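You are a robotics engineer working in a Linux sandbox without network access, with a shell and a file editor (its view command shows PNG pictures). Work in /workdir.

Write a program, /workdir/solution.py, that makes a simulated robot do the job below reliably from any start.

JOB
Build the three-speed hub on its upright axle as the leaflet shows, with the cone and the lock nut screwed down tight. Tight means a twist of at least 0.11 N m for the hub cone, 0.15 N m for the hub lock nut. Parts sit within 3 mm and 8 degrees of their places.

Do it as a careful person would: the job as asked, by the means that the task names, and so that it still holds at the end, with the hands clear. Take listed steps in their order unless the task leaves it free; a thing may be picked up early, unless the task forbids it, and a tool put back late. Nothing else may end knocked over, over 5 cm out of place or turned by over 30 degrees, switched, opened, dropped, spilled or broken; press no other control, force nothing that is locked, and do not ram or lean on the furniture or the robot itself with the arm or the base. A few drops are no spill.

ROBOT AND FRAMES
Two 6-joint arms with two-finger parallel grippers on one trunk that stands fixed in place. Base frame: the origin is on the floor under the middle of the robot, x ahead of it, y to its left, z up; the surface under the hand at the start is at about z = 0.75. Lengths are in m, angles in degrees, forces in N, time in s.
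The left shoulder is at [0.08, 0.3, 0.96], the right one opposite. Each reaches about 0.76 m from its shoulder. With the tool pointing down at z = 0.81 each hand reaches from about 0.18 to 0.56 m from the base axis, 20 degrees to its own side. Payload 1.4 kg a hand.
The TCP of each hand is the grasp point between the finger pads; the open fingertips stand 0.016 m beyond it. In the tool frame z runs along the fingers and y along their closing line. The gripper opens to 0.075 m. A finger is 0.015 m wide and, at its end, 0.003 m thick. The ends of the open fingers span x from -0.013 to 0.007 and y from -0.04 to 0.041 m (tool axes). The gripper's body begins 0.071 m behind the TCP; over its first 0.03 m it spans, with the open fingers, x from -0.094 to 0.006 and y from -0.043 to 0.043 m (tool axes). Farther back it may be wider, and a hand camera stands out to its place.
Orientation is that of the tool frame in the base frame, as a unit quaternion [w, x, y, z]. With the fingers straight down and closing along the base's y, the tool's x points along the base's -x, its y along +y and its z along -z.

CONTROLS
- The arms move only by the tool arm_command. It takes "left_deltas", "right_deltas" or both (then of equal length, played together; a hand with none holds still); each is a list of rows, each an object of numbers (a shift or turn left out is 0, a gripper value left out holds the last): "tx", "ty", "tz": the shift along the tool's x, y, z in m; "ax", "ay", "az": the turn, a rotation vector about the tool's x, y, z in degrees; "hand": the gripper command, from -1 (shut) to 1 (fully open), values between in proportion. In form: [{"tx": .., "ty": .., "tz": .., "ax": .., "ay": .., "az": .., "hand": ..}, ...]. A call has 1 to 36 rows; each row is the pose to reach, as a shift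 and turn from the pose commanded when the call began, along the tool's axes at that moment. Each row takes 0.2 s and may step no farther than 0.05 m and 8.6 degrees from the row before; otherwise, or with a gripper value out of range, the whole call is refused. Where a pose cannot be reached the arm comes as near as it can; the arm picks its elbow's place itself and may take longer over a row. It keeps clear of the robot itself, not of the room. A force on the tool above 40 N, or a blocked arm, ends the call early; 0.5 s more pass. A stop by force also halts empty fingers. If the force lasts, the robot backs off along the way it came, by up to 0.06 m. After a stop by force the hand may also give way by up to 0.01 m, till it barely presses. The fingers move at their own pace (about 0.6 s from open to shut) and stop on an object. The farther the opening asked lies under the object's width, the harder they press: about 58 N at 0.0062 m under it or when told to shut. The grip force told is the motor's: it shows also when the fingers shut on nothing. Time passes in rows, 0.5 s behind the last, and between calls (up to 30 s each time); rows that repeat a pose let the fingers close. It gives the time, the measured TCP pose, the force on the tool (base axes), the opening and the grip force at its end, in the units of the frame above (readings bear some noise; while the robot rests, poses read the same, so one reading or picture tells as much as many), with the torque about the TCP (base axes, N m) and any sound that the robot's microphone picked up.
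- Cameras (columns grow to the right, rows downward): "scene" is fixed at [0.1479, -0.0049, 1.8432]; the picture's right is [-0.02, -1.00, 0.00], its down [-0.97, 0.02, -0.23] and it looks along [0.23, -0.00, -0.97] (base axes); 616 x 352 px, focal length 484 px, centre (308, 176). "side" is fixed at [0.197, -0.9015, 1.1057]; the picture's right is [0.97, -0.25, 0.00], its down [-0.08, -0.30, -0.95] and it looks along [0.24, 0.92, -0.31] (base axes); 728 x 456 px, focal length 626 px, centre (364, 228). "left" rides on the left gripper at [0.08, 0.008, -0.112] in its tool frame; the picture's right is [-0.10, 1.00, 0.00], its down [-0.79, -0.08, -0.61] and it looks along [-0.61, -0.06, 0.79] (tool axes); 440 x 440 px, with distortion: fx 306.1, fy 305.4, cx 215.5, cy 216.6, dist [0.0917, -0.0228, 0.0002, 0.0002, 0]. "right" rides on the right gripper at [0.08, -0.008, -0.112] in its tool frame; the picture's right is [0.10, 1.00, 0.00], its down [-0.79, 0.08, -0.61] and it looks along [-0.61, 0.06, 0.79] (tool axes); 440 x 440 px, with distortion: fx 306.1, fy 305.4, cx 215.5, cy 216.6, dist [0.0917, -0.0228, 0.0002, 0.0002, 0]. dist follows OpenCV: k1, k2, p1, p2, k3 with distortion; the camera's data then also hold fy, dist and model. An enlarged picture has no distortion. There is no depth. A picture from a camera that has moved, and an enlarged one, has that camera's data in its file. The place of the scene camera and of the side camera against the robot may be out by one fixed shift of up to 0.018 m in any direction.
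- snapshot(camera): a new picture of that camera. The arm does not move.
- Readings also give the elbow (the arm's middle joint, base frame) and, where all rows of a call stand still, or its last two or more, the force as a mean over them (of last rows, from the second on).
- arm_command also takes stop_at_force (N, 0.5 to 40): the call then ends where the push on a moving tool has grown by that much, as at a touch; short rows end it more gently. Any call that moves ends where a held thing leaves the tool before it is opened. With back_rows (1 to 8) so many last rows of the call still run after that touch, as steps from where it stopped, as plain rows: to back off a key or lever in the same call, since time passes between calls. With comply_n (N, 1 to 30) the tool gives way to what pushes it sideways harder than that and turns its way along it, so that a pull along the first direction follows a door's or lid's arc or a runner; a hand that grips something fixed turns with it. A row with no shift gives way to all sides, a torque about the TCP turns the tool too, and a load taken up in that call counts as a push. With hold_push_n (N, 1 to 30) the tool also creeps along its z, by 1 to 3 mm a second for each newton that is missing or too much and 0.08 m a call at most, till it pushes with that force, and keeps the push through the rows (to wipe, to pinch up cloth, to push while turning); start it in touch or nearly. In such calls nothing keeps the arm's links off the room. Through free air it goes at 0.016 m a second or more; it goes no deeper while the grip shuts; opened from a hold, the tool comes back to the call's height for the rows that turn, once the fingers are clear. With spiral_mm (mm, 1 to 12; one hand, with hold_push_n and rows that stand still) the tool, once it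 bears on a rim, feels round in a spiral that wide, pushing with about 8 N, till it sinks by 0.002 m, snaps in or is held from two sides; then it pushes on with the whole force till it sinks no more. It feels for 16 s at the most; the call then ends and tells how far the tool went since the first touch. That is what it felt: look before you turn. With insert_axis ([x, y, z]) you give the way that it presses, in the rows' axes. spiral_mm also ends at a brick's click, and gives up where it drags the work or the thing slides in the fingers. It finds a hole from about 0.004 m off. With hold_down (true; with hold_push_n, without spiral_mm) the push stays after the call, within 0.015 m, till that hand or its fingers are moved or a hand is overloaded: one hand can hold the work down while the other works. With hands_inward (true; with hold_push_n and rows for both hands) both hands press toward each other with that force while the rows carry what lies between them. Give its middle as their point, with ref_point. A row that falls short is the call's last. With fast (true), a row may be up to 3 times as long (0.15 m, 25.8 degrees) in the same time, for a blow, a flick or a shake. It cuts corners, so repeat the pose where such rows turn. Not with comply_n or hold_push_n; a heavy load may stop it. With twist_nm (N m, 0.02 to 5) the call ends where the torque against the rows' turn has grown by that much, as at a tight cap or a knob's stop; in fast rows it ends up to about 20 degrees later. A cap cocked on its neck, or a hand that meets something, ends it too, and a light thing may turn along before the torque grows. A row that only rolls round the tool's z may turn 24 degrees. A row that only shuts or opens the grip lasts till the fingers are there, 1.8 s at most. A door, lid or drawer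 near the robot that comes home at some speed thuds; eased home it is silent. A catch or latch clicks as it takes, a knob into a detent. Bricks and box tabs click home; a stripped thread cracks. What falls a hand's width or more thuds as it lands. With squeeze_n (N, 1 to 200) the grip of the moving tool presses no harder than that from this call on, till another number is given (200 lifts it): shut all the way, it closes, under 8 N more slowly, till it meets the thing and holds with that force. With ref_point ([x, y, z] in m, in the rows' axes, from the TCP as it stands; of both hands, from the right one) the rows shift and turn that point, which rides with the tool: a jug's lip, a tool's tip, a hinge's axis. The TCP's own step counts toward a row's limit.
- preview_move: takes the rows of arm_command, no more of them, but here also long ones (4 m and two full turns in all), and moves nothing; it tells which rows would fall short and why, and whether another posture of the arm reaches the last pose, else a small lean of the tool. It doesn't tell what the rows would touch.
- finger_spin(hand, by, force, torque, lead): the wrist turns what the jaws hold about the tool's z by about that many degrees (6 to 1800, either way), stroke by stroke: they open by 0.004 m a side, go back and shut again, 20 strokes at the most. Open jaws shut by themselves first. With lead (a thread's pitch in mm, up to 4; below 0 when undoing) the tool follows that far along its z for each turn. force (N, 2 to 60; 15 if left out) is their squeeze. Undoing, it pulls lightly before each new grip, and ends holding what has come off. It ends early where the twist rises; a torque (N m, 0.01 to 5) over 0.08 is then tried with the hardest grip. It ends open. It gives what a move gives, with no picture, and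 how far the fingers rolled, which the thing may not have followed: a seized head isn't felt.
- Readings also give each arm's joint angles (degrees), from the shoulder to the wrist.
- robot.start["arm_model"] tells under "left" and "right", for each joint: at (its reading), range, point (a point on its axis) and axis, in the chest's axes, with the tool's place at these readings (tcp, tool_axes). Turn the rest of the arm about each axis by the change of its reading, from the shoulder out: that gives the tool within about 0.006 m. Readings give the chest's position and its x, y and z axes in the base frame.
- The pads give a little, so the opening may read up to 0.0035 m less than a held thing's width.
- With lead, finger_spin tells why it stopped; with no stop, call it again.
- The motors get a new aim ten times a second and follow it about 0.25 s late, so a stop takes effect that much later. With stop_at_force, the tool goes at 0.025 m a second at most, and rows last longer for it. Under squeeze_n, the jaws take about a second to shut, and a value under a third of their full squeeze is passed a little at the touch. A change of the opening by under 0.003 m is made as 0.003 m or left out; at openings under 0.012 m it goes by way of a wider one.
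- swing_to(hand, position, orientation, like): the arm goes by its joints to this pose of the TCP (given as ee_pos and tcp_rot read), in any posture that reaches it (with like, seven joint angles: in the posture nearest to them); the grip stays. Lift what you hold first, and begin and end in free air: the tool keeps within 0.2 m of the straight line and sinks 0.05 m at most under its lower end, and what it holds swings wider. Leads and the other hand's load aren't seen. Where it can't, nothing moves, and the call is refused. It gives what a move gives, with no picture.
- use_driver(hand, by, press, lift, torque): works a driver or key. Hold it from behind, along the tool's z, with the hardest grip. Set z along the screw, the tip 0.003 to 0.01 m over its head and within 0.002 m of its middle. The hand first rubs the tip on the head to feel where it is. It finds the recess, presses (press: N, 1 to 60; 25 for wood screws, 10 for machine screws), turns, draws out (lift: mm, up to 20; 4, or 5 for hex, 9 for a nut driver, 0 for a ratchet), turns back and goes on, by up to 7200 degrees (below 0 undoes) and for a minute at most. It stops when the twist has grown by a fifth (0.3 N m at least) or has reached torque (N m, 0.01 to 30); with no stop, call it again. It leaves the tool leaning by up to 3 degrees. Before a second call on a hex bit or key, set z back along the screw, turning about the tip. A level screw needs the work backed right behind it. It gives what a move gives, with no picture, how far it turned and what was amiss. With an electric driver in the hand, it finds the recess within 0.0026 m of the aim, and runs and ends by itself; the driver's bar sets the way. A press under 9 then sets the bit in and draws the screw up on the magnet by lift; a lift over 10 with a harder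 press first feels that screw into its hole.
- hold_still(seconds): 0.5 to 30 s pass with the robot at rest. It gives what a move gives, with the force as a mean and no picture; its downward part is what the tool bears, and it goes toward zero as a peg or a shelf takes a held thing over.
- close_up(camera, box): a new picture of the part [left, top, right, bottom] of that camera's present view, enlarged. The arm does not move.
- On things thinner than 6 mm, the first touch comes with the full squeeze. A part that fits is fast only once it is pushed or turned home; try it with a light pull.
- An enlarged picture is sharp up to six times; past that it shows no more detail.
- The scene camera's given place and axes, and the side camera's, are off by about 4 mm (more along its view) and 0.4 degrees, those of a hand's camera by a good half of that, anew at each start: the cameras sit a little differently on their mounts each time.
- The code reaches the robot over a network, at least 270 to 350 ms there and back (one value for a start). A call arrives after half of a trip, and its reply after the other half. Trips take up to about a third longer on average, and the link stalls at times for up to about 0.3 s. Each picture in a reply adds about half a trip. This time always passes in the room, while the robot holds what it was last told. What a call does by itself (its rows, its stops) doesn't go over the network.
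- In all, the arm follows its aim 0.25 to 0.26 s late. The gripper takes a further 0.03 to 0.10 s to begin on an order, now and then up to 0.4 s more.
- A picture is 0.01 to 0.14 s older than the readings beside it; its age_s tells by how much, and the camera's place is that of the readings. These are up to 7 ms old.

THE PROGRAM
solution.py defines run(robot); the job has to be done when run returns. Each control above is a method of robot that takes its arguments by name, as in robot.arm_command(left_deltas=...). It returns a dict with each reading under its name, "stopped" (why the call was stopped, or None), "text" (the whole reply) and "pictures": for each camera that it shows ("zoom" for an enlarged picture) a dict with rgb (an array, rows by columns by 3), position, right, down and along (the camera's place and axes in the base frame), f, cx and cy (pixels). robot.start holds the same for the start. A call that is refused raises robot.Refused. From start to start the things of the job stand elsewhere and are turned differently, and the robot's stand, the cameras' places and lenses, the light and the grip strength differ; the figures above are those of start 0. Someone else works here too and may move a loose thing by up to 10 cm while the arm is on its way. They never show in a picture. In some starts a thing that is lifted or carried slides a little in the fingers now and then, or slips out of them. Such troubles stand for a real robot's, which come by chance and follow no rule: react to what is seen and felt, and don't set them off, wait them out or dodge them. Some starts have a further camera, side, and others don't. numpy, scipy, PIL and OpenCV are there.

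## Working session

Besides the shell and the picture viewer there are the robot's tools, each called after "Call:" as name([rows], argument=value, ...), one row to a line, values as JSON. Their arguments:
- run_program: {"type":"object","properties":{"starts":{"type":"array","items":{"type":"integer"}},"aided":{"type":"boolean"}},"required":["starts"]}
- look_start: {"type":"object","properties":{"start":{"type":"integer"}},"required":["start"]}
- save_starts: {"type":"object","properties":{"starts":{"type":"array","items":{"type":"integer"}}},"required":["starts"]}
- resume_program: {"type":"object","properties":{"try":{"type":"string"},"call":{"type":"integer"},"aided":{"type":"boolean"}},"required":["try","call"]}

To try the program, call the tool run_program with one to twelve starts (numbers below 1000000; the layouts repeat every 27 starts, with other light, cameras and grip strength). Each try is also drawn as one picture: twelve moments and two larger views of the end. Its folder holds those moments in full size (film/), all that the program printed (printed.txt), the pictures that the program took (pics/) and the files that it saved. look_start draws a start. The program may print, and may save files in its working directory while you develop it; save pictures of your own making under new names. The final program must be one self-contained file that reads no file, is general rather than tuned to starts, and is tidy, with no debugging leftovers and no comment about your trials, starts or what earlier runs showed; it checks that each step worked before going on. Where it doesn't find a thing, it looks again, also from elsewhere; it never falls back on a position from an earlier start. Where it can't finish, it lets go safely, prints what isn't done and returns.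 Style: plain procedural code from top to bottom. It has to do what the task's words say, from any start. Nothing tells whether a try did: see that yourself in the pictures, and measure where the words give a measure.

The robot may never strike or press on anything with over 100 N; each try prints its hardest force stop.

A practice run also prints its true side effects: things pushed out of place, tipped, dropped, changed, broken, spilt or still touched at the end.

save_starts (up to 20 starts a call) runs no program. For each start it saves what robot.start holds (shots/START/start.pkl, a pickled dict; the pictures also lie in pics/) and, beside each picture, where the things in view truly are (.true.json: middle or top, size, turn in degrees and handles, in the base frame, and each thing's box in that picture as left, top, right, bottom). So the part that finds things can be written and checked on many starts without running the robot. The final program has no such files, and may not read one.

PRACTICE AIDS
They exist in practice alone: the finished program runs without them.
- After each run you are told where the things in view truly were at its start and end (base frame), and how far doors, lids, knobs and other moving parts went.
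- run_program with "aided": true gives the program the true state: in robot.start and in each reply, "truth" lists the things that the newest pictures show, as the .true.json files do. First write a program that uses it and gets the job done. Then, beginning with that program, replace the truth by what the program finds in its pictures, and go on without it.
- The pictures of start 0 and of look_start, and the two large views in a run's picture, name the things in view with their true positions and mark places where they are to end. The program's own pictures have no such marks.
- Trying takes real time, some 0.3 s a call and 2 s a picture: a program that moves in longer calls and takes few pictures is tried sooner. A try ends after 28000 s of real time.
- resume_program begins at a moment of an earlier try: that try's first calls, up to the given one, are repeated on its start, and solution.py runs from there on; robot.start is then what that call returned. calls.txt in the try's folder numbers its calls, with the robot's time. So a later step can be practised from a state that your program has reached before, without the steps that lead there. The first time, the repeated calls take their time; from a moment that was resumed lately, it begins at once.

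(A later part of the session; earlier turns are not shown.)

Call:
run_program(starts=[513,514,515,516,517,518,519,520,521,522,523,524], aided=false)

```text
start 513: the program ran to its end; ended at 2366 s after 1499 calls; force stops 0; side effects: none; picture: runs/069_start513/film.png
truly, at the start (base frame, m): large hub ball cage middle [0.436, -0.236, 0.753], turned 66.0 degrees; sprocket driver middle [0.301, 0.285, 0.762], turned -131.0 degrees; brass ball ring middle [0.556, 0.297, 0.756], turned 57.0 degrees; red clutch spring middle [0.268, 0.03, 0.754], turned 122.0 degrees; sliding clutch middle [0.412, 0.287, 0.754], turned 44.0 degrees; planet carrier middle [0.233, -0.069, 0.764], turned 62.0 degrees; toothed gear ring middle [0.235, -0.295, 0.771], turned -39.0 degrees; pawl plate middle [0.338, -0.043, 0.759], turned -170.0 degrees; hub shell middle [0.467, -0.361, 0.792], turned -130.0 degrees; small hub ball cage middle [0.38, -0.239, 0.753], turned 103.0 degrees; green axle spacer middle [0.386, -0.397, 0.754], turned 79.0 degrees; planet gear middle [0.323, 0.028, 0.756], turned 55.0 degrees; planet gear middle [0.461, -0.018, 0.756], turned 50.0 degrees; planet gear middle [0.501, 0.117, 0.756], turned 83.0 degrees; blue pawl middle [0.289, -0.393, 0.755], turned 96.0 degrees; blue pawl middle [0.289, -0.09, 0.755], turned 168.0 degrees
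truly, at the end (base frame, m): large hub ball cage middle [0.395, -0.055, 0.782], turned 50.0 degrees; sprocket driver middle [0.395, -0.055, 0.793], turned 149.0 degrees; brass ball ring middle [0.396, -0.055, 0.795], turned 62.0 degrees; red clutch spring middle [0.395, -0.055, 0.81], turned -178.0 degrees; sliding clutch middle [0.395, -0.055, 0.819], turned -34.0 degrees; planet carrier middle [0.395, -0.055, 0.836], turned 85.0 degrees; toothed gear ring middle [0.395, -0.055, 0.822], turned -131.0 degrees; pawl plate middle [0.395, -0.055, 0.851], turned -34.0 degrees; hub shell middle [0.395, -0.055, 0.835], turned -113.0 degrees; small hub ball cage middle [0.395, -0.055, 0.876], turned 98.0 degrees; green axle spacer middle [0.395, -0.055, 0.895], turned 103.0 degrees; planet gear middle [0.403, -0.043, 0.837], turned -17.0 degrees; planet gear middle [0.401, -0.068, 0.837], turned -131.0 degrees; planet gear middle [0.381, -0.053, 0.837], turned 101.0 degrees; blue pawl middle [0.41, -0.059, 0.855], turned -31.0 degrees; blue pawl middle [0.379, -0.05, 0.855], turned 146.0 degrees
Trouble: the pawl plate slipped out of the fingers.
The hub is built and screwed tight.

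start 514: the program ran to its end; ended at 2321 s after 1447 calls; force stops 0; side effects: none; picture: runs/069_start514/film.png
truly, at the start (base frame, m): large hub ball cage middle [0.229, 0.26, 0.753], turned -20.0 degrees; sprocket driver middle [0.463, 0.133, 0.762], turned 166.0 degrees; brass ball ring middle [0.33, 0.386, 0.756], turned 57.0 degrees; red clutch spring middle [0.591, 0.263, 0.754], turned 163.0 degrees; sliding clutch middle [0.502, -0.035, 0.754], turned -65.0 degrees; planet carrier middle [0.396, 0.297, 0.764], turned 58.0 degrees; toothed gear ring middle [0.294, 0.108, 0.771], turned -141.0 degrees; pawl plate middle [0.519, -0.356, 0.759], turned 11.0 degrees; hub shell middle [0.334, -0.277, 0.792], turned 92.0 degrees; small hub ball cage middle [0.451, -0.165, 0.753], turned -147.0 degrees; green axle spacer middle [0.327, -0.382, 0.754], turned -96.0 degrees; planet gear middle [0.301, -0.204, 0.756], turned 33.0 degrees; planet gear middle [0.41, -0.072, 0.756], turned 57.0 degrees; planet gear middle [0.507, 0.334, 0.756], turned 39.0 degrees; blue pawl middle [0.515, -0.265, 0.755], turned 7.0 degrees; hub cone middle [0.372, -0.21, 0.755], turned 89.0 degrees
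truly, at the end (base frame, m): large hub ball cage middle [0.445, -0.005, 0.782], turned 62.0 degrees; sprocket driver middle [0.445, -0.005, 0.793], turned 171.0 degrees; brass ball ring middle [0.445, -0.004, 0.795], turned -12.0 degrees; red clutch spring middle [0.445, -0.005, 0.81], turned 147.0 degrees; sliding clutch middle [0.445, -0.005, 0.819], turned 172.0 degrees; planet carrier middle [0.445, -0.005, 0.836], turned 31.0 degrees; toothed gear ring middle [0.445, -0.005, 0.822], turned 177.0 degrees; hub shell middle [0.446, -0.005, 0.835], turned 120.0 degrees; small hub ball cage middle [0.445, -0.005, 0.876], turned -151.0 degrees; green axle spacer middle [0.445, -0.005, 0.895], turned -29.0 degrees; planet gear middle [0.459, -0.005, 0.837], turned -75.0 degrees; planet gear middle [0.438, -0.018, 0.837], turned 63.0 degrees; blue pawl middle [0.461, -0.008, 0.855], turned -23.0 degrees; hub cone middle [0.445, -0.005, 0.886], turned 89.0 degrees; hub lock nut middle [0.445, -0.005, 0.903], turned -86.0 degrees
Trouble: the right hand met something.
The hub is built and screwed tight.

start 515: the program ran to its end; ended at 1294 s after 886 calls; force stops 0; side effects: gearhub planet is still touched; picture: runs/069_start515/film.png
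truly, at the start (base frame, m): large hub ball cage middle [0.449, 0.323, 0.753], turned 81.0 degrees; sprocket driver middle [0.466, 0.151, 0.762], turned 60.0 degrees; brass ball ring middle [0.311, 0.34, 0.756], turned -134.0 degrees; red clutch spring middle [0.26, 0.01, 0.754], turned -167.0 degrees; sliding clutch middle [0.495, 0.445, 0.754], turned 40.0 degrees; planet carrier middle [0.201, 0.113, 0.764], turned -23.0 degrees; toothed gear ring middle [0.379, 0.134, 0.771], turned 19.0 degrees; pawl plate middle [0.538, -0.295, 0.759], turned 126.0 degrees; hub shell middle [0.229, -0.261, 0.792], turned 158.0 degrees; small hub ball cage middle [0.276, -0.132, 0.753], turned 40.0 degrees; green axle spacer middle [0.327, 0.045, 0.754], turned 78.0 degrees; planet gear middle [0.346, 0.21, 0.756], turned -87.0 degrees; planet gear middle [0.378, 0.357, 0.756], turned -24.0 degrees; planet gear middle [0.446, 0.368, 0.756], turned -172.0 degrees; blue pawl middle [0.318, -0.267, 0.755], turned 140.0 degrees; blue pawl middle [0.323, -0.1, 0.755], turned -112.0 degrees
truly, at the end (base frame, m): large hub ball cage middle [0.395, 0.045, 0.782], turned 74.0 degrees; sprocket driver middle [0.395, 0.045, 0.793], turned 71.0 degrees; brass ball ring middle [0.395, 0.045, 0.795], turned 159.0 degrees; red clutch spring middle [0.395, 0.045, 0.81], turned 124.0 degrees; planet carrier middle [0.395, 0.045, 0.836], turned 68.0 degrees; toothed gear ring middle [0.379, 0.134, 0.771], turned 19.0 degrees; pawl plate middle [0.538, -0.295, 0.759], turned 126.0 degrees; hub shell middle [0.229, -0.261, 0.792], turned 158.0 degrees; small hub ball cage middle [0.276, -0.132, 0.753], turned 40.0 degrees; green axle spacer middle [0.327, 0.045, 0.754], turned 78.0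 degrees; planet gear middle [0.032, 0.409, 0.862], turned -82.0 degrees; planet gear middle [0.396, 0.03, 0.837], turned 9.0 degrees; planet gear middle [0.406, 0.054, 0.837], turned -100.0 degrees; blue pawl middle [0.318, -0.267, 0.755], turned 140.0 degrees; blue pawl middle [0.323, -0.1, 0.755], turned -112.0 degrees; hub cone middle [0.482, -0.068, 0.755], turned -46.0 degrees
Trouble: the right arm has no clear way.
Trouble: the right arm has no clear way.
Trouble: the planet gear is not on the hub.
Trouble: the planet gear is not on the hub.
Trouble: the tipped planet gear does not sit right in the fingers.
Trouble: the hands can't get clear.
Trouble: the hands can't get clear.
Trouble: the hands can't get clear.
Trouble: the hands can't get clear.
Trouble: the hands can't get clear.
Trouble: the hands can't get clear.
Trouble: the hands can't get clear.
Trouble: the hands can't get clear.
Trouble: the hands can't get clear.
Not done: planet gear, gear ring, pawl plate, blue pawl, blue pawl, hub shell, small ball cage, hub cone, green spacer, lock nut.

start 516: the program ran to its end; ended at 2194 s after 1412 calls; force stops 0; side effects: none; picture: runs/069_start516/film.png
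truly, at the start (base frame, m): large hub ball cage middle [0.273, 0.064, 0.753], turned -124.0 degrees; sprocket driver middle [0.434, 0.222, 0.762], turned 80.0 degrees; brass ball ring middle [0.243, 0.17, 0.756], turned 8.0 degrees; sliding clutch middle [0.469, 0.143, 0.754], turned -139.0 degrees; planet carrier middle [0.342, 0.139, 0.764], turned 25.0 degrees; toothed gear ring middle [0.404, -0.136, 0.771], turned 154.0 degrees; pawl plate middle [0.391, -0.458, 0.759], turned -138.0 degrees; hub shell middle [0.579, -0.448, 0.792], turned 82.0 degrees; small hub ball cage middle [0.398, -0.28, 0.753], turned -48.0 degrees; green axle spacer middle [0.431, -0.206, 0.754], turned 147.0 degrees; planet gear middle [0.529, 0.313, 0.756], turned 124.0 degrees; planet gear middle [0.457, -0.003, 0.756], turned 13.0 degrees; planet gear middle [0.309, -0.127, 0.756], turned 168.0 degrees; blue pawl middle [0.464, -0.09, 0.755], turned 19.0 degrees; blue pawl middle [0.524, -0.2, 0.755], turned 0.0 degrees; hub cone middle [0.329, 0.05, 0.755], turned -25.0 degrees
truly, at the end (base frame, m): large hub ball cage middle [0.395, -0.055, 0.782], turned 172.0 degrees; sprocket driver middle [0.395, -0.055, 0.793], turned 72.0 degrees; brass ball ring middle [0.396, -0.055, 0.795], turned 81.0 degrees; sliding clutch middle [0.395, -0.055, 0.819], turned 145.0 degrees; planet carrier middle [0.395, -0.055, 0.836], turned 38.0 degrees; toothed gear ring middle [0.395, -0.055, 0.822], turned 131.0 degrees; pawl plate middle [0.395, -0.055, 0.851], turned 157.0 degrees; hub shell middle [0.395, -0.055, 0.835], turned 109.0 degrees; small hub ball cage middle [0.395, -0.055, 0.876], turned -42.0 degrees; green axle spacer middle [0.395, -0.055, 0.895], turned 143.0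 degrees; planet gear middle [0.386, -0.044, 0.837], turned 62.0 degrees; planet gear middle [0.409, -0.053, 0.837], turned -126.0 degrees; planet gear middle [0.39, -0.068, 0.837], turned 168.0 degrees; blue pawl middle [0.411, -0.057, 0.855], turned -24.0 degrees; hub cone middle [0.395, -0.055, 0.886], turned -1.0 degrees; hub lock nut middle [0.395, -0.055, 0.903], turned 78.0 degrees
The hub is built and screwed tight.

start 517: the program ran to its end; ended at 2461 s after 1566 calls; force stops 0; side effects: none; picture: runs/069_start517/film.png
truly, at the start (base frame, m): large hub ball cage middle [0.521, -0.019, 0.753], turned -146.0 degrees; sprocket driver middle [0.281, 0.369, 0.762], turned 65.0 degrees; brass ball ring middle [0.4, 0.411, 0.756], turned -141.0 degrees; red clutch spring middle [0.483, 0.205, 0.754], turned -54.0 degrees; sliding clutch middle [0.53, 0.081, 0.754], turned 172.0 degrees; planet carrier middle [0.514, 0.31, 0.764], turned 1.0 degrees; toothed gear ring middle [0.45, -0.027, 0.771], turned -49.0 degrees; pawl plate middle [0.562, 0.217, 0.759], turned 24.0 degrees; hub shell middle [0.371, -0.248, 0.792], turned -91.0 degrees; small hub ball cage middle [0.384, 0.039, 0.753], turned 85.0 degrees; green axle spacer middle [0.305, 0.021, 0.754], turned -109.0 degrees; planet gear middle [0.294, 0.25, 0.756], turned -77.0 degrees; planet gear middle [0.391, -0.098, 0.756], turned -163.0 degrees; planet gear middle [0.269, 0.303, 0.756], turned 144.0 degrees; blue pawl middle [0.365, 0.172, 0.755], turned -48.0 degrees; blue pawl middle [0.341, 0.206, 0.755], turned -46.0 degrees
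truly, at the end (base frame, m): sprocket driver middle [0.445, 0.095, 0.793], turned -12.0 degrees; brass ball ring middle [0.445, 0.095, 0.795], turned -174.0 degrees; red clutch spring middle [0.445, 0.095, 0.81], turned -48.0 degrees; planet carrier middle [0.445, 0.095, 0.836], turned 81.0 degrees; toothed gear ring middle [0.444, 0.095, 0.822], turned -17.0 degrees; pawl plate middle [0.445, 0.095, 0.851], turned -160.0 degrees; hub shell middle [0.445, 0.095, 0.835], turned -76.0 degrees; small hub ball cage middle [0.445, 0.095, 0.876], turned 70.0 degrees; green axle spacer middle [0.444, 0.095, 0.895], turned -59.0 degrees; planet gear middle [0.43, 0.097, 0.837], turned -24.0 degrees; planet gear middle [0.45, 0.082, 0.837], turned -88.0 degrees; planet gear middle [0.453, 0.106, 0.837], turned -58.0 degrees; blue pawl middle [0.457, 0.105, 0.855], turned 22.0 degrees; blue pawl middle [0.432, 0.085, 0.855], turned -159.0 degrees; hub cone middle [0.445, 0.095, 0.886], turned -24.0 degrees; hub lock nut middle [0.445, 0.095, 0.903], turned -175.0 degrees
The hub is built and screwed tight.

start 518: the program ran to its end; ended at 2319 s after 1447 calls; force stops 0; side effects: none; picture: runs/069_start518/film.png
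truly, at the start (base frame, m): large hub ball cage middle [0.405, 0.231, 0.753], turned -96.0 degrees; sprocket driver middle [0.502, 0.363, 0.762], turned 25.0 degrees; brass ball ring middle [0.482, 0.191, 0.756], turned 41.0 degrees; red clutch spring middle [0.592, 0.257, 0.754], turned 117.0 degrees; sliding clutch middle [0.575, 0.034, 0.754], turned -119.0 degrees; planet carrier middle [0.523, -0.051, 0.764], turned -104.0 degrees; toothed gear ring middle [0.324, -0.133, 0.771], turned 124.0 degrees; pawl plate middle [0.345, 0.074, 0.759], turned -72.0 degrees; hub shell middle [0.52, -0.176, 0.792], turned 174.0 degrees; small hub ball cage middle [0.363, -0.059, 0.753], turned 41.0 degrees; green axle spacer middle [0.596, -0.04, 0.754], turned 46.0 degrees; planet gear middle [0.623, 0.068, 0.756], turned -171.0 degrees; planet gear middle [0.661, 0.023, 0.756], turned 0.0 degrees; planet gear middle [0.57, 0.144, 0.756], turned 85.0 degrees; blue pawl middle [0.41, 0.144, 0.755], turned -39.0 degrees; blue pawl middle [0.387, 0.009, 0.755], turned -158.0 degrees
truly, at the end (base frame, m): large hub ball cage middle [0.495, 0.095, 0.782], turned -82.0 degrees; sprocket driver middle [0.495, 0.095, 0.793], turned 2.0 degrees; brass ball ring middle [0.495, 0.095, 0.795], turned 35.0 degrees; red clutch spring middle [0.495, 0.095, 0.81], turned 96.0 degrees; sliding clutch middle [0.495, 0.095, 0.819], turned -165.0 degrees; planet carrier middle [0.495, 0.095, 0.836], turned -34.0 degrees; toothed gear ring middle [0.494, 0.095, 0.822], turned 167.0 degrees; pawl plate middle [0.495, 0.095, 0.851], turned -156.0 degrees; hub shell middle [0.495, 0.095, 0.835], turned -171.0 degrees; small hub ball cage middle [0.495, 0.095, 0.876], turned 73.0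 degrees; green axle spacer middle [0.495, 0.095, 0.895], turned 47.0 degrees; planet gear middle [0.501, 0.082, 0.837], turned -12.0 degrees; planet gear middle [0.503, 0.107, 0.837], turned -77.0 degrees; planet gear middle [0.481, 0.096, 0.837], turned 110.0 degrees; blue pawl middle [0.483, 0.084, 0.855], turned -155.0 degrees; blue pawl middle [0.506, 0.106, 0.855], turned 26.0 degrees
Trouble: the large ball cage is not where it lay.
The hub is built and screwed tight.

start 519: the program ran to its end; ended at 2173 s after 1300 calls; force stops 0; side effects: none; picture: runs/069_start519/film.png
truly, at the start (base frame, m): large hub ball cage middle [0.432, 0.305, 0.753], turned -77.0 degrees; sprocket driver middle [0.313, 0.014, 0.762], turned 10.0 degrees; brass ball ring middle [0.366, 0.253, 0.756], turned 87.0 degrees; red clutch spring middle [0.284, 0.392, 0.754], turned 100.0 degrees; sliding clutch middle [0.286, 0.185, 0.754], turned 147.0 degrees; planet carrier middle [0.32, 0.108, 0.764], turned 111.0 degrees; toothed gear ring middle [0.411, -0.172, 0.771], turned -1.0 degrees; pawl plate middle [0.402, -0.332, 0.759], turned 14.0 degrees; hub shell middle [0.519, -0.002, 0.792], turned -135.0 degrees; small hub ball cage middle [0.348, -0.259, 0.753], turned 180.0 degrees; green axle spacer middle [0.567, -0.221, 0.754], turned -161.0 degrees; planet gear middle [0.403, -0.067, 0.756], turned -25.0 degrees; planet gear middle [0.443, 0.14, 0.756], turned 110.0 degrees; blue pawl middle [0.408, -0.117, 0.755], turned -121.0 degrees; blue pawl middle [0.486, -0.425, 0.755], turned 84.0 degrees; hub cone middle [0.512, -0.229, 0.755], turned -158.0 degrees
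truly, at the end (base frame, m): large hub ball cage middle [0.445, -0.005, 0.782], turned -94.0 degrees; sprocket driver middle [0.445, -0.005, 0.793], turned 43.0 degrees; brass ball ring middle [0.445, -0.005, 0.795], turned 78.0 degrees; red clutch spring middle [0.445, -0.005, 0.81], turned 24.0 degrees; sliding clutch middle [0.445, -0.005, 0.819], turned 126.0 degrees; planet carrier middle [0.445, -0.005, 0.836], turned -170.0 degrees; toothed gear ring middle [0.445, -0.005, 0.822], turned -15.0 degrees; pawl plate middle [0.445, -0.006, 0.851], turned -169.0 degrees; hub shell middle [0.445, -0.005, 0.835], turned -178.0 degrees; small hub ball cage middle [0.445, -0.005, 0.876], turned -175.0 degrees; green axle spacer middle [0.446, -0.005, 0.895], turned -152.0 degrees; planet gear middle [0.448, -0.019, 0.837], turned 161.0 degrees; hub cone middle [0.445, -0.005, 0.886], turned -149.0 degrees; hub lock nut middle [0.445, -0.005, 0.903], turned -59.0 degrees; hub leaflet middle [0.708, -0.09, 0.883], turned -88.0 degrees
The hub is built and screwed tight.

start 520: the program ran to its end; ended at 2228 s after 1421 calls; force stops 0; side effects: none; picture: runs/069_start520/film.png
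truly, at the start (base frame, m): large hub ball cage middle [0.317, 0.298, 0.753], turned -156.0 degrees; sprocket driver middle [0.458, 0.384, 0.762], turned -66.0 degrees; brass ball ring middle [0.567, 0.473, 0.756], turned -64.0 degrees; red clutch spring middle [0.322, -0.029, 0.754], turned 101.0 degrees; sliding clutch middle [0.264, 0.24, 0.754], turned 172.0 degrees; planet carrier middle [0.58, -0.114, 0.764], turned -118.0 degrees; toothed gear ring middle [0.296, 0.158, 0.771], turned 171.0 degrees; pawl plate middle [0.454, -0.21, 0.759], turned -100.0 degrees; hub shell middle [0.544, -0.288, 0.792], turned -13.0 degrees; small hub ball cage middle [0.48, -0.143, 0.753], turned -62.0 degrees; green axle spacer middle [0.359, -0.072, 0.754], turned 95.0 degrees; planet gear middle [0.378, 0.172, 0.756], turned 145.0 degrees; planet gear middle [0.495, 0.281, 0.756], turned 62.0 degrees; planet gear middle [0.478, 0.018, 0.756], turned 112.0 degrees; blue pawl middle [0.388, 0.012, 0.755], turned -121.0 degrees; blue pawl middle [0.508, 0.008, 0.755], turned -170.0 degrees
truly, at the end (base frame, m): large hub ball cage middle [0.445, 0.095, 0.782], turned -111.0 degrees; sprocket driver middle [0.445, 0.095, 0.793], turned -85.0 degrees; brass ball ring middle [0.445, 0.095, 0.795], turned -93.0 degrees; red clutch spring middle [0.445, 0.095, 0.81], turned 101.0 degrees; sliding clutch middle [0.445, 0.095, 0.819], turned -61.0 degrees; planet carrier middle [0.445, 0.095, 0.836], turned -40.0 degrees; toothed gear ring middle [0.446, 0.095, 0.822], turned -133.0 degrees; pawl plate middle [0.445, 0.094, 0.851], turned -161.0 degrees; hub shell middle [0.445, 0.095, 0.835], turned 13.0 degrees; small hub ball cage middle [0.445, 0.095, 0.876], turned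 -55.0 degrees; green axle spacer middle [0.445, 0.094, 0.895], turned 136.0 degrees; planet gear middle [0.431, 0.097, 0.837], turned 147.0 degrees; planet gear middle [0.454, 0.106, 0.837], turned -67.0 degrees; planet gear middle [0.45, 0.081, 0.837], turned 133.0 degrees; blue pawl middle [0.432, 0.084, 0.855], turned -161.0 degrees; blue pawl middle [0.458, 0.104, 0.855], turned 19.0 degrees
Trouble: the red spring is not where it lay.
Trouble: the red spring can't be lined up.
The hub is built and screwed tight.

start 521: the program ran to its end; ended at 2437 s after 1473 calls; force stops 0; side effects: none; picture: runs/069_start521/film.png
truly, at the start (base frame, m): large hub ball cage middle [0.398, 0.29, 0.753], turned 15.0 degrees; sprocket driver middle [0.295, 0.244, 0.762], turned 154.0 degrees; brass ball ring middle [0.269, 0.117, 0.756], turned 135.0 degrees; red clutch spring middle [0.514, 0.246, 0.754], turned 58.0 degrees; sliding clutch middle [0.385, -0.106, 0.754], turned -173.0 degrees; planet carrier middle [0.419, 0.024, 0.764], turned -100.0 degrees; toothed gear ring middle [0.292, -0.303, 0.771], turned 115.0 degrees; pawl plate middle [0.448, -0.423, 0.759], turned 180.0 degrees; hub shell middle [0.282, -0.455, 0.792], turned 66.0 degrees; small hub ball cage middle [0.406, -0.478, 0.753], turned -14.0 degrees; green axle spacer middle [0.574, -0.02, 0.754], turned -73.0 degrees; planet gear middle [0.579, 0.075, 0.756], turned 115.0 degrees; planet gear middle [0.542, 0.045, 0.756], turned -105.0 degrees; planet gear middle [0.486, 0.135, 0.756], turned 86.0 degrees; blue pawl middle [0.554, 0.171, 0.755], turned -49.0 degrees; blue pawl middle [0.493, -0.27, 0.755], turned -2.0 degrees
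truly, at the end (base frame, m): large hub ball cage middle [0.445, -0.055, 0.782], turned -7.0 degrees; sprocket driver middle [0.445, -0.055, 0.793], turned 73.0 degrees; brass ball ring middle [0.445, -0.055, 0.795], turned 140.0 degrees; red clutch spring middle [0.445, -0.055, 0.81], turned 43.0 degrees; sliding clutch middle [0.445, -0.055, 0.819], turned 168.0 degrees; planet carrier middle [0.445, -0.055, 0.836], turned -116.0 degrees; toothed gear ring middle [0.445, -0.055, 0.822], turned -173.0 degrees; hub shell middle [0.445, -0.055, 0.835], turned 109.0 degrees; small hub ball cage middle [0.445, -0.055, 0.876], turned 25.0 degrees; green axle spacer middle [0.446, -0.055, 0.895], turned -113.0 degrees; planet gear middle [0.458, -0.061, 0.837], turned -69.0 degrees; planet gear middle [0.433, -0.063, 0.837], turned -49.0 degrees; planet gear middle [0.443, -0.041, 0.837], turned 23.0 degrees; blue pawl middle [0.43, -0.06, 0.855], turned -175.0 degrees; blue pawl middle [0.46, -0.048, 0.855], turned 7.0 degrees; hub cone middle [0.445, -0.055, 0.886], turned 46.0 degrees
Trouble: the brass ball ring is not where it lay.
The hub is built and screwed tight.

start 522: the program ran to its end; ended at 2374 s after 1468 calls; force stops 0; side effects: none; picture: runs/069_start522/film.png
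truly, at the start (base frame, m): large hub ball cage middle [0.533, 0.025, 0.753], turned 101.0 degrees; sprocket driver middle [0.51, 0.401, 0.762], turned -131.0 degrees; brass ball ring middle [0.383, 0.272, 0.756], turned -62.0 degrees; red clutch spring middle [0.398, -0.043, 0.754], turned 31.0 degrees; sliding clutch middle [0.485, 0.09, 0.754], turned -29.0 degrees; planet carrier middle [0.306, 0.14, 0.764], turned -91.0 degrees; toothed gear ring middle [0.32, -0.048, 0.771], turned 115.0 degrees; pawl plate middle [0.511, -0.134, 0.759], turned -27.0 degrees; hub shell middle [0.576, -0.421, 0.792], turned 62.0 degrees; small hub ball cage middle [0.344, -0.263, 0.753], turned 4.0 degrees; green axle spacer middle [0.366, -0.331, 0.754], turned -35.0 degrees; planet gear middle [0.414, 0.098, 0.756], turned -60.0 degrees; planet gear middle [0.603, 0.222, 0.756], turned 173.0 degrees; planet gear middle [0.541, 0.204, 0.756], turned 42.0 degrees; blue pawl middle [0.423, -0.271, 0.755], turned -125.0 degrees; blue pawl middle [0.466, -0.078, 0.755], turned -94.0 degrees
truly, at the end (base frame, m): large hub ball cage middle [0.445, -0.005, 0.782], turned 113.0 degrees; sprocket driver middle [0.445, -0.005, 0.793], turned -164.0 degrees; brass ball ring middle [0.446, -0.005, 0.795], turned -71.0 degrees; red clutch spring middle [0.445, -0.005, 0.81], turned 33.0 degrees; sliding clutch middle [0.445, -0.005, 0.819], turned -42.0 degrees; planet carrier middle [0.445, -0.005, 0.836], turned -50.0 degrees; toothed gear ring middle [0.445, -0.005, 0.822], turned 82.0 degrees; pawl plate middle [0.445, -0.005, 0.851], turned -169.0 degrees; hub shell middle [0.445, -0.005, 0.835], turned 95.0 degrees; small hub ball cage middle [0.445, -0.005, 0.876],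 turned -22.0 degrees; green axle spacer middle [0.445, -0.005, 0.895], turned -8.0 degrees; planet gear middle [0.432, 0.0, 0.837], turned -56.0 degrees; planet gear middle [0.456, 0.004, 0.837], turned 47.0 degrees; planet gear middle [0.447, -0.019, 0.837], turned 157.0 degrees; blue pawl middle [0.459, 0.003, 0.855], turned 15.0 degrees; blue pawl middle [0.431, -0.013, 0.855], turned -167.0 degrees
The hub is built and screwed tight.

start 523: the program ran to its end; ended at 2374 s after 1473 calls; force stops 0; side effects: none; picture: runs/069_start523/film.png
truly, at the start (base frame, m): large hub ball cage middle [0.371, -0.053, 0.753], turned -68.0 degrees; sprocket driver middle [0.428, 0.392, 0.762], turned -82.0 degrees; brass ball ring middle [0.414, 0.264, 0.756], turned 134.0 degrees; red clutch spring middle [0.387, 0.127, 0.754], turned 57.0 degrees; sliding clutch middle [0.335, 0.336, 0.754], turned 147.0 degrees; planet carrier middle [0.265, 0.177, 0.764], turned -46.0 degrees; toothed gear ring middle [0.3, -0.011, 0.771], turned -78.0 degrees; pawl plate middle [0.546, -0.047, 0.759], turned -135.0 degrees; hub shell middle [0.371, -0.374, 0.792], turned 172.0 degrees; small hub ball cage middle [0.44, 0.061, 0.753], turned 2.0 degrees; green axle spacer middle [0.393, -0.16, 0.754], turned 78.0 degrees; planet gear middle [0.536, 0.057, 0.756], turned 104.0 degrees; planet gear middle [0.446, 0.102, 0.756], turned 29.0 degrees; planet gear middle [0.245, 0.059, 0.756], turned 138.0 degrees; blue pawl middle [0.276, -0.19, 0.755], turned -5.0 degrees; blue pawl middle [0.365, -0.221, 0.755], turned 89.0 degrees
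truly, at the end (base frame, m): large hub ball cage middle [0.445, -0.005, 0.782], turned -85.0 degrees; sprocket driver middle [0.445, -0.005, 0.793], turned -120.0 degrees; brass ball ring middle [0.445, -0.005, 0.795], turned 126.0 degrees; red clutch spring middle [0.445, -0.005, 0.81], turned 72.0 degrees; sliding clutch middle [0.445, -0.005, 0.819], turned 93.0 degrees; planet carrier middle [0.445, -0.005, 0.836], turned 8.0 degrees; toothed gear ring middle [0.445, -0.005, 0.822], turned -36.0 degrees; pawl plate middle [0.445, -0.005, 0.851], turned 9.0 degrees; hub shell middle [0.445, -0.006, 0.835], turned -149.0 degrees; small hub ball cage middle [0.445, -0.005, 0.876], turned 70.0 degrees; green axle spacer middle [0.445, -0.005, 0.895], turned 78.0 degrees; planet gear middle [0.443, 0.009, 0.837], turned -28.0 degrees; planet gear middle [0.433, -0.014, 0.837], turned 82.0 degrees; blue pawl middle [0.431, -0.013, 0.855], turned -171.0 degrees; blue pawl middle [0.459, 0.002, 0.855], turned 12.0 degrees; hub cone middle [0.445, -0.005, 0.886], turned -39.0 degrees
The hub is built and screwed tight.

start 524: the program ran to its end; ended at 72 s after 66 calls; force stops 0; side effects: none; picture: runs/069_start524/film.png
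truly, at the start (base frame, m): large hub ball cage middle [0.463, -0.236, 0.753], turned 37.0 degrees; sprocket driver middle [0.401, -0.052, 0.762], turned -86.0 degrees; brass ball ring middle [0.619, 0.203, 0.756], turned -27.0 degrees; red clutch spring middle [0.312, 0.082, 0.754], turned 167.0 degrees; sliding clutch middle [0.401, 0.078, 0.754], turned -118.0 degrees; planet carrier middle [0.34, 0.183, 0.764], turned -55.0 degrees; toothed gear ring middle [0.533, -0.295, 0.771], turned 1.0 degrees; pawl plate middle [0.452, 0.21, 0.759], turned -24.0 degrees; hub shell middle [0.491, -0.393, 0.792], turned 167.0 degrees; small hub ball cage middle [0.354, -0.314, 0.753], turned 150.0 degrees; green axle spacer middle [0.591, 0.049, 0.754], turned -141.0 degrees; planet gear middle [0.337, -0.238, 0.756], turned 172.0 degrees; planet gear middle [0.375, 0.306, 0.756], turned -27.0 degrees; planet gear middle [0.46, 0.296, 0.756], turned -134.0 degrees; blue pawl middle [0.458, -0.089, 0.755], turned -100.0 degrees; blue pawl middle [0.54, 0.056, 0.755], turned -88.0 degrees
truly, at the end (base frame, m): large hub ball cage middle [0.463, -0.236, 0.753], turned 37.0 degrees; sprocket driver middle [0.401, -0.052, 0.762], turned -86.0 degrees; brass ball ring middle [0.619, 0.203, 0.756], turned -27.0 degrees; red clutch spring middle [0.312, 0.082, 0.754], turned 167.0 degrees; sliding clutch middle [0.401, 0.078, 0.754], turned -118.0 degrees; planet carrier middle [0.34, 0.183, 0.764], turned -55.0 degrees; toothed gear ring middle [0.533, -0.295, 0.771], turned 1.0 degrees; pawl plate middle [0.452, 0.21, 0.759], turned -24.0 degrees; hub shell middle [0.491, -0.393, 0.792], turned 167.0 degrees; small hub ball cage middle [0.354, -0.314, 0.753], turned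 150.0 degrees; green axle spacer middle [0.591, 0.049, 0.754], turned -141.0 degrees; planet gear middle [0.337, -0.238, 0.756], turned 172.0 degrees; planet gear middle [0.375, 0.306, 0.756], turned -27.0 degrees; planet gear middle [0.46, 0.296, 0.756], turned -134.0 degrees; blue pawl middle [0.458, -0.089, 0.755], turned -100.0 degrees; blue pawl middle [0.54, 0.056, 0.755], turned -88.0 degrees
Trouble: the stand is nowhere to be seen.
Not done: large ball cage, sprocket driver, brass ball ring, red spring, sliding clutch, planet carrier, planet gear, planet gear, planet gear, gear ring, pawl plate, blue pawl, blue pawl, hub shell, small ball cage, hub cone, green spacer, lock nut.
```

```bash
cd /workdir; cp solution.py final_069.py; ls runs/069_start524 runs/069_start524/pics | head -80; cat runs/069_start524/calls.txt | cut -c1-160 | head -70; sed -n '/learning the arms/,$p' src/f_survey.py | head -130
```

```text
runs/069_start524:
calls.txt
film
film.png
pics
printed.txt
solution.py

runs/069_start524/pics:
000_left.json
000_left.png
000_right.json
000_right.png
000_scene.json
000_scene.png
000_side.json
000_side.png
008_right.json
008_right.png
009_zoom.json
009_zoom.png
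010_zoom.json
010_zoom.png
013_right.json
013_right.png
014_zoom.json
014_zoom.png
015_zoom.json
015_zoom.png
016_right.json
016_right.png
017_zoom.json
017_zoom.png
020_right.json
020_right.png
021_zoom.json
021_zoom.png
023_right.json
023_right.png
024_zoom.json
024_zoom.png
027_right.json
027_right.png
028_zoom.json
028_zoom.png
030_right.json
030_right.png
031_zoom.json
031_zoom.png
034_right.json
034_right.png
035_zoom.json
035_zoom.png
038_right.json
038_right.png
039_zoom.json
039_zoom.png
043_left.json
043_left.png
044_zoom.json
044_zoom.png
045_zoom.json
045_zoom.png
047_left.json
047_left.png
048_zoom.json
048_zoom.png
049_zoom.json
049_zoom.png
051_left.json
051_left.png
053_left.json
053_left.png
054_zoom.json
054_zoom.png
055_zoom.json
055_zoom.png
056_left.json
056_left.png
059_left.json
1 1.1 s swing_to
2 3.0 s arm_command
3 4.0 s swing_to
4 5.2 s swing_to
5 7.1 s arm_command
6 8.2 s swing_to
7 8.5 s snapshot
8 9.0 s close_up
9 9.6 s close_up
10 12.3 s arm_command
11 12.6 s snapshot
12 13.0 s close_up
13 13.6 s close_up
14 14.1 s snapshot
15 14.8 s close_up
16 17.7 s arm_command
17 18.1 s snapshot
18 18.7 s close_up
19 21.7 s arm_command
20 22.1 s snapshot
21 22.7 s close_up
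22 26.3 s arm_command
23 26.6 s snapshot
24 27.3 s close_up
25 30.8 s arm_command
26 31.1 s snapshot
27 31.7 s close_up
28 34.6 s arm_command
29 34.9 s snapshot
30 35.5 s close_up
31 38.5 s arm_command
32 38.8 s snapshot
33 39.5 s close_up
34 43.2 s arm_command
35 44.2 s swing_to
36 44.5 s snapshot
37 45.0 s close_up
38 45.6 s close_up
39 48.4 s arm_command
40 48.7 s snapshot
41 49.2 s close_up
42 49.7 s close_up
43 50.2 s snapshot
44 52.2 s arm_command
45 52.5 s snapshot
46 53.0 s close_up
47 53.5 s close_up
48 54.0 s snapshot
49 56.4 s arm_command
50 56.7 s snapshot
51 57.2 s close_up
52 57.7 s close_up
53 58.3 s snapshot
54 60.7 s arm_command
55 61.0 s snapshot
56 61.5 s close_up
57 61.9 s close_up
58 62.5 s snapshot
59 64.9 s arm_command
60 65.4 s snapshot
61 65.9 s close_up
62 66.5 s close_up
63 67.0 s snapshot
64 67.6 s close_up
65 70.4 s arm_command
66 71.4 s swing_to
# ---------------------------------------------------------------- learning the arms' errors from the fingers and the stand

def grey_of(view):
    """The tint that a grey thing has in this camera, taken from the gripper's body in a whole picture."""
    return np.median(tints(view)[400:430, 150:280, :2].reshape(-1, 2), 0)


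def find_fingers(arm):
    """Measures where the camera truly sits against the open fingers."""
    rims, frame = finger_rims(arm.width)
    views = [snapshot(arm)]
    views += [close_up(arm, apply(views[0].tool, (6, sign * (arm.width / 2 + 4), 2)), 50, views[0].eye) for sign in (1, -1)]
    for view in views:
        view.eye = arm.stated_mount
    spread = (3, 3, 3, 0.05, 0.05, 0.05)
    rough = locate(views[:1], rims, frame, spread, reach=5, widths=(1, 0.5), bare=True)[0]
    fine, found = locate(views[1:], rims, rough, spread, widths=(0.7, 0.35, 0.17, 0.1), bare=True)
    return frame @ inverse(fine) @ arm.stated_mount, found


def spot_stand(view, grey):
    """The middle of the stand's blue foot, roughly, or None."""
    tint = tints(view)[..., :2] - grey
    blue = cv2.morphologyEx(((tint[..., 0] < -0.13) & (tint[..., 1] < -0.13)).astype(np.uint8), cv2.MORPH_CLOSE, np.ones((9, 9)))
    count, labels, stats, _ = cv2.connectedComponentsWithStats(blue)
    for k in 1 + np.argsort(-stats[1:count, cv2.CC_STAT_AREA])[:3]:
        points = on_level(view, np.argwhere(labels == k)[:, ::-1], TABLE + 5)
        low, high = np.percentile(points[:, :2], (1, 99), axis=0)
        if (high - low > (50, 70)).all() and (high - low < 170).all():
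            return pose((*(low + high) / 2, TABLE))
    return None


def fit_flaws(job):
    """Fits both arms' flaws and the stand's place to all sightings of the stand."""
    spread = np.r_[30, 30, 1, FLAW_SPREAD, FLAW_SPREAD]

    def unpack(x):
        flaws = dict(zip(("right", "left"), x[3:].reshape(2, -1) + USUAL_FLAWS))
        return pose((*job.stand[:2, 3] + x[:2], TABLE), (0, 0, x[2])), flaws

    def misfit(x):
        stand, flaws = unpack(x)
        errors = [difference(inverse(flawed_pose(arm, joints, flaws[arm.side]) @ arm.mount) @ stand, seen)
                  for arm, joints, seen in job.sightings]
        return np.r_[np.ravel(np.array(errors) / (0.7, 0.7, 0.7, 0.15, 0.15, 0.15)), x / spread]

    x = np.zeros(len(spread))
    for _ in range(3):
        now = misfit(x)
        slopes = np.array([misfit(x + step) - now for step in np.diag(spread) * 0.01]).T / 0.01
        x -= spread * np.linalg.lstsq(slopes, now, rcond=None)[0]
    job.stand, flaws = unpack(x)
    job.fixed_points = apply(job.stand, STAND_POINTS)
    for arm in job.arms:
        arm.flaws = flaws[arm.side]
        arm.aim = true_pose(arm, arm.command)


def sight_stand(job, arm, reach):
    """Looks at the stand and notes where the camera sees it."""
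    view = snapshot(arm)
    guess = spot_stand(view, arm.grey) if reach > 20 else job.stand
    if guess is None:
        return False
    spread = (reach, reach, reach, 3, 3, 3)
    fits = [locate([view], STAND + AXLE, guess @ spin(turn), spread, reach, widths=(6, 3, 1.5, 1)) for turn in (-3, 0, 3)]
    rough = max(fits, key=lambda fit: fit[1])[0]
    near = close_up(arm, apply(rough, (0, 0, 45)), 210, view.eye)
    fine, found = locate([near], STAND + AXLE, rough, spread, widths=(1.5, 0.7, 0.4))
    if found < 0.5:
        return False
    job.stand = pose((*fine[:2, 3], TABLE)) if job.stand is None else job.stand
    job.sightings.append((arm, solve_joints(arm, near.read)[0], inverse(near.eye) @ fine))
    return True


def calibrate(job):
    for arm in job.arms:
        arm.grey = grey_of(make_view(arm.robot.start["pictures"][arm.side]))
        arm.aim = pose((0, 0, 50)) @ arm.aim
        regain_command(arm)
        park(job, arm)
    for arm in job.arms:
        fits = [find_fingers(arm)]
        for heading_off, pitch in ((32, 20), (45, 20), (20, 25), (32, 8), (32, 35)):
            place = arm.points[0] * (1, 1, 0) + 290 * toward(-arm.outward * heading_off) + (0, 0, 990)
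            travel(job, arm, tool_pose(place, -arm.outward * heading_off, pitch))
            fits.append(find_fingers(arm))
            arm.mount = max(fits, key=lambda fit: fit[1])[0]
            if sight_stand(job, arm, 25):
                break
        else:
            raise Trouble("the stand is nowhere to be seen")
        fit_flaws(job)
        target = apply(job.stand, (0, 0, 30))
        for turn, pitch, distance in ((-30, 20, 300), (-40, 45, 300), (0, 42, 290), (35, 42, 300), (30, 20, 280), (0, 10, 330)):
            yaw = bearing(arm, target) + turn
            poses = (viewpoint(arm, target, yaw, pitch + more, distance, -0.4) for more in range(0, 30, 5))
            goal = next((T for T in poses if reaches(arm, T) and plan_route(job, arm, arm.aim, T)), None)
            if goal is not None:
                travel(job, arm, goal)
                if sight_stand(job, arm, 12):
                    fit_flaws(job)
        park(job, arm)
```

View /workdir/runs/069_start524/film.png

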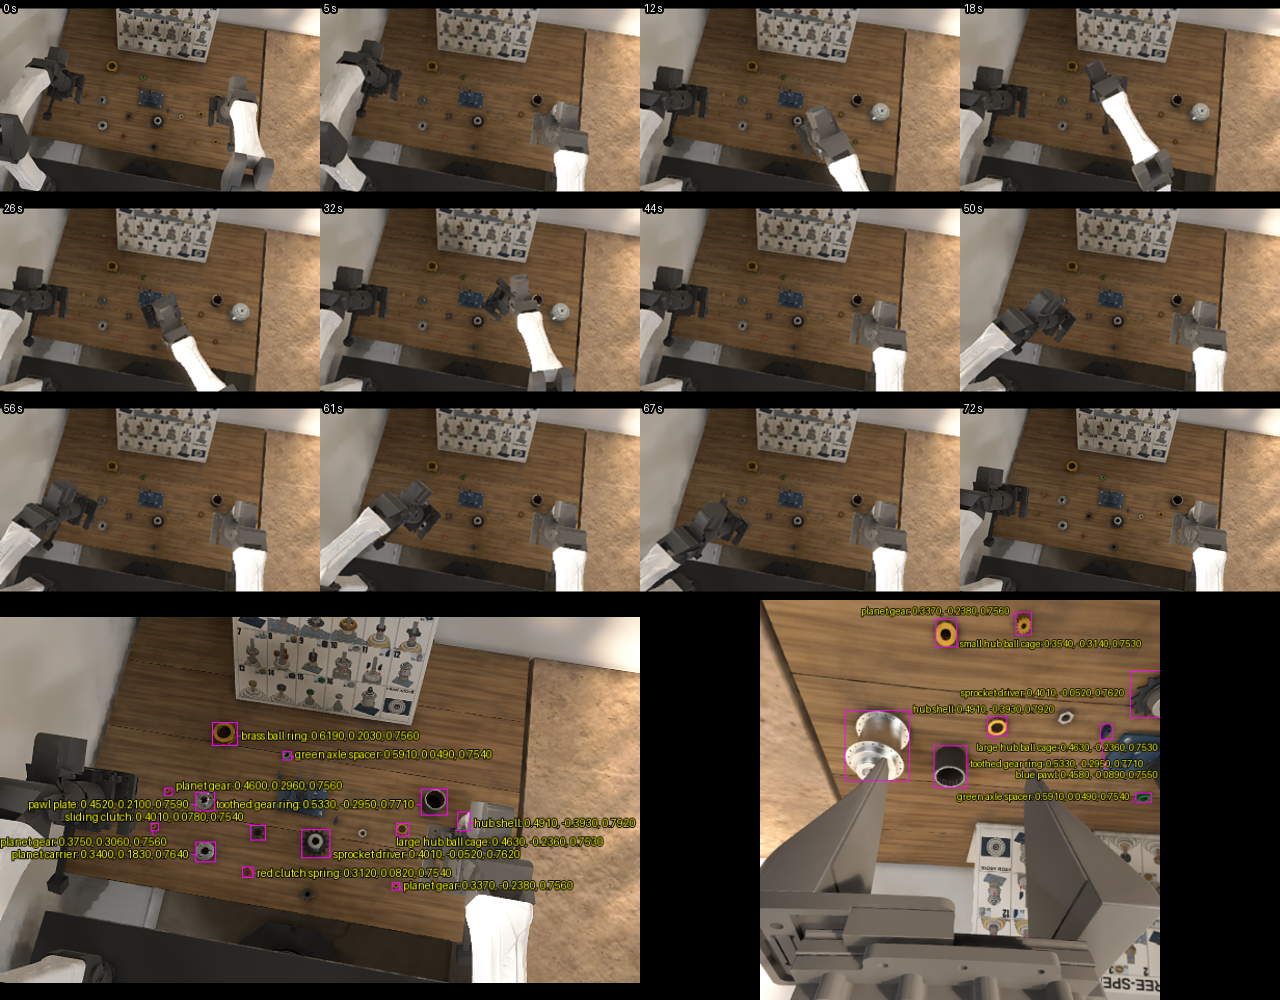

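```bash
cd /workdir; ls runs/069_start524/pics | grep "left.png"; P=runs/069_start524/pics; python3 mont.py tmp/m.png 3 1 $P/000_left.png $(ls $P/*left.png | tail -n +4 | head -8); cat src/c_vision.py | sed -n 1,110p
```

```text
000_left.png
043_left.png
047_left.png
051_left.png
053_left.png
056_left.png
059_left.png
062_left.png
064_left.png
068_left.png
070_left.png
073_left.png
# ---------------------------------------------------------------- pictures

NARROWING = (1.0, 0.5, 0.25, 0.12)


def make_view(picture):
    """A picture without distortion, with its lens, its stated pose and its colour gradients."""
    rgb, f, centre = picture["rgb"], picture["f"], np.array([picture["cx"], picture["cy"]]) - 0.5
    if "dist" in picture:
        lens = np.array([[f, 0, centre[0]], [0, picture["fy"], centre[1]], [0, 0, 1]])
        plain = np.array([[f, 0, centre[0]], [0, f, centre[1]], [0, 0, 1]])
        maps = cv2.initUndistortRectifyMap(lens, np.asarray(picture["dist"], float), None, plain, rgb.shape[1::-1], cv2.CV_32FC1)
        rgb = cv2.remap(rgb, *maps, cv2.INTER_LINEAR, borderMode=cv2.BORDER_REPLICATE)
    stated = np.eye(4)
    stated[:3, :3] = Rotation.from_matrix(np.c_[picture["right"], picture["down"], picture["along"]]).as_matrix()
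    stated[:3, 3] = np.asarray(picture["position"]) * 1000
    tone = np.log(cv2.GaussianBlur(rgb.astype(np.float32), (0, 0), 0.9) + 20)
    grey = tone.mean(2, keepdims=True)
    tone = grey + 2.0 * (tone - grey)
    slopes = [cv2.Sobel(tone, cv2.CV_32F, *d, ksize=3) / 8 for d in ((1, 0), (0, 1))]
    tensor = np.dstack([(slopes[0] * slopes[0]).mean(2), (slopes[0] * slopes[1]).mean(2), (slopes[1] * slopes[1]).mean(2)])
    return SimpleNamespace(rgb=rgb, f=f, centre=centre, stated=stated, tensor=tensor)


def to_pixels(view, points):
    """Pixels of points given in the camera's frame."""
    return points[..., :2] / np.maximum(points[..., 2:], 1.0) * view.f + view.centre


def to_rays(view, pixels):
    flat = (np.asarray(pixels, float) - view.centre) / view.f
    return np.concatenate([flat, np.ones(flat.shape[:-1] + (1,))], -1)


def sample(image, pixels):
    pixels = pixels.astype(np.float32)
    return cv2.remap(image, pixels[..., 0], pixels[..., 1], cv2.INTER_LINEAR, borderValue=0)


def edge_strength(view, pixels, normals):
    """0 to 1: how clearly an edge runs across the normals at the pixels (points by samples)."""
    xx, xy, yy = np.moveaxis(sample(view.tensor, pixels), -1, 0)
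    nx, ny = normals[:, :1].astype(np.float32), normals[:, 1:].astype(np.float32)
    across = xx * nx * nx + 2 * xy * nx * ny + yy * ny * ny
    return np.sqrt(np.maximum(across - 3 * (xx + yy - across), 0))


def covered(screen, points, eye):
    """Which points are out of sight behind a screen: a shape, or a tuple of convex solids."""
    if isinstance(screen, tuple):
        return np.any([behind(solid, points, eye) for solid in screen], 0)
    return hidden(screen, points, eye)


def visible_edges(view, shape, T, screens=(), gap=3.0):
    """Edge points of a shape at pose T (camera frame) that are in the picture and behind none of the screens."""
    eye = inverse(T)[:3, 3]
    depth = max(apply(T, (0, 0, (shape[0]["low"] + shape[-1]["high"]) / 2))[2], 50)
    points, directions = edge_points(shape, eye, gap * depth / view.f)
    pixels = to_pixels(view, apply(T, points))
    keep = ((pixels > 3) & (pixels < np.array(view.rgb.shape[1::-1]) - 4)).all(1)
    points, directions = points[keep], directions[keep]
    for screen, S in ((shape, T),) + tuple(screens):
        keep = ~covered(screen, apply(inverse(S) @ T, points), inverse(S)[:3, 3])
        points, directions = points[keep], directions[keep]
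    return points, directions


def trace(view, T, points, directions):
    """Pixels and unit normals of edge points."""
    pixels = to_pixels(view, apply(T, points))
    along = unit(to_pixels(view, apply(T, points + 0.01 * directions)) - pixels)
    return pixels, np.c_[-along[:, 1], along[:, 0]]


def shift_scores(view, pixels, normals, reach):
    """How well edge points lie on edges when shifted on a square grid from -reach to reach pixels; and the grid's line."""
    keep = np.linspace(0, len(pixels) - 1, min(len(pixels), 300)).astype(int)
    grid = np.linspace(-reach, reach, 2 * int(np.clip(reach, 1, 24)) + 1)
    soft = SimpleNamespace(tensor=cv2.GaussianBlur(view.tensor, (0, 0), 0.6 * (grid[1] - grid[0])))
    strength = edge_strength(soft, pixels[keep, None] + np.stack(np.meshgrid(grid, grid), -1).reshape(-1, 2), normals[keep])
    return (strength / (strength + 0.02)).mean(0).reshape(len(grid), -1), grid


def peaks(score, most):
    """The indices of an array's highest local maxima."""
    tops = np.argwhere(score == ndimage.maximum_filter(score, 5))
    return tops[np.argsort(-score[tuple(tops.T)])[:most]]


def best_shifts(view, pixels, normals, reach, most):
    """The shifts in the picture, within reach pixels, that lay the edge points best on edges."""
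    score, grid = shift_scores(view, pixels, normals, reach)
    return grid[peaks(score * (1 - 0.1 * (grid ** 2 + grid[:, None] ** 2) / reach ** 2), most)[:, ::-1]]


def edge_score(view, shape, T, screens=()):
    """0 to 1: how well a shape at pose T (camera frame) lies near edges."""
    points, directions = visible_edges(view, shape, T, screens, 6)
    if len(points) < 5:
        return 0.0
    return edge_offsets(view, *trace(view, T, points, directions), max(1.0, 0.6 * view.f / T[2, 3]))[1].mean()


def edge_offsets(view, pixels, normals, width):
    """For each point: how far along its normal the edges within about width pixels lie, and how clear they are."""
    along = np.arange(-np.ceil(2.5 * width) - 1, np.ceil(2.5 * width) + 1.1, 0.5)
    strength = edge_strength(view, pixels[:, None] + along[:, None] * normals[:, None], normals)
    left, mid, right = strength[:, :-2], strength[:, 1:-1], strength[:, 2:]
    peak = (mid > left) & (mid >= right)
```

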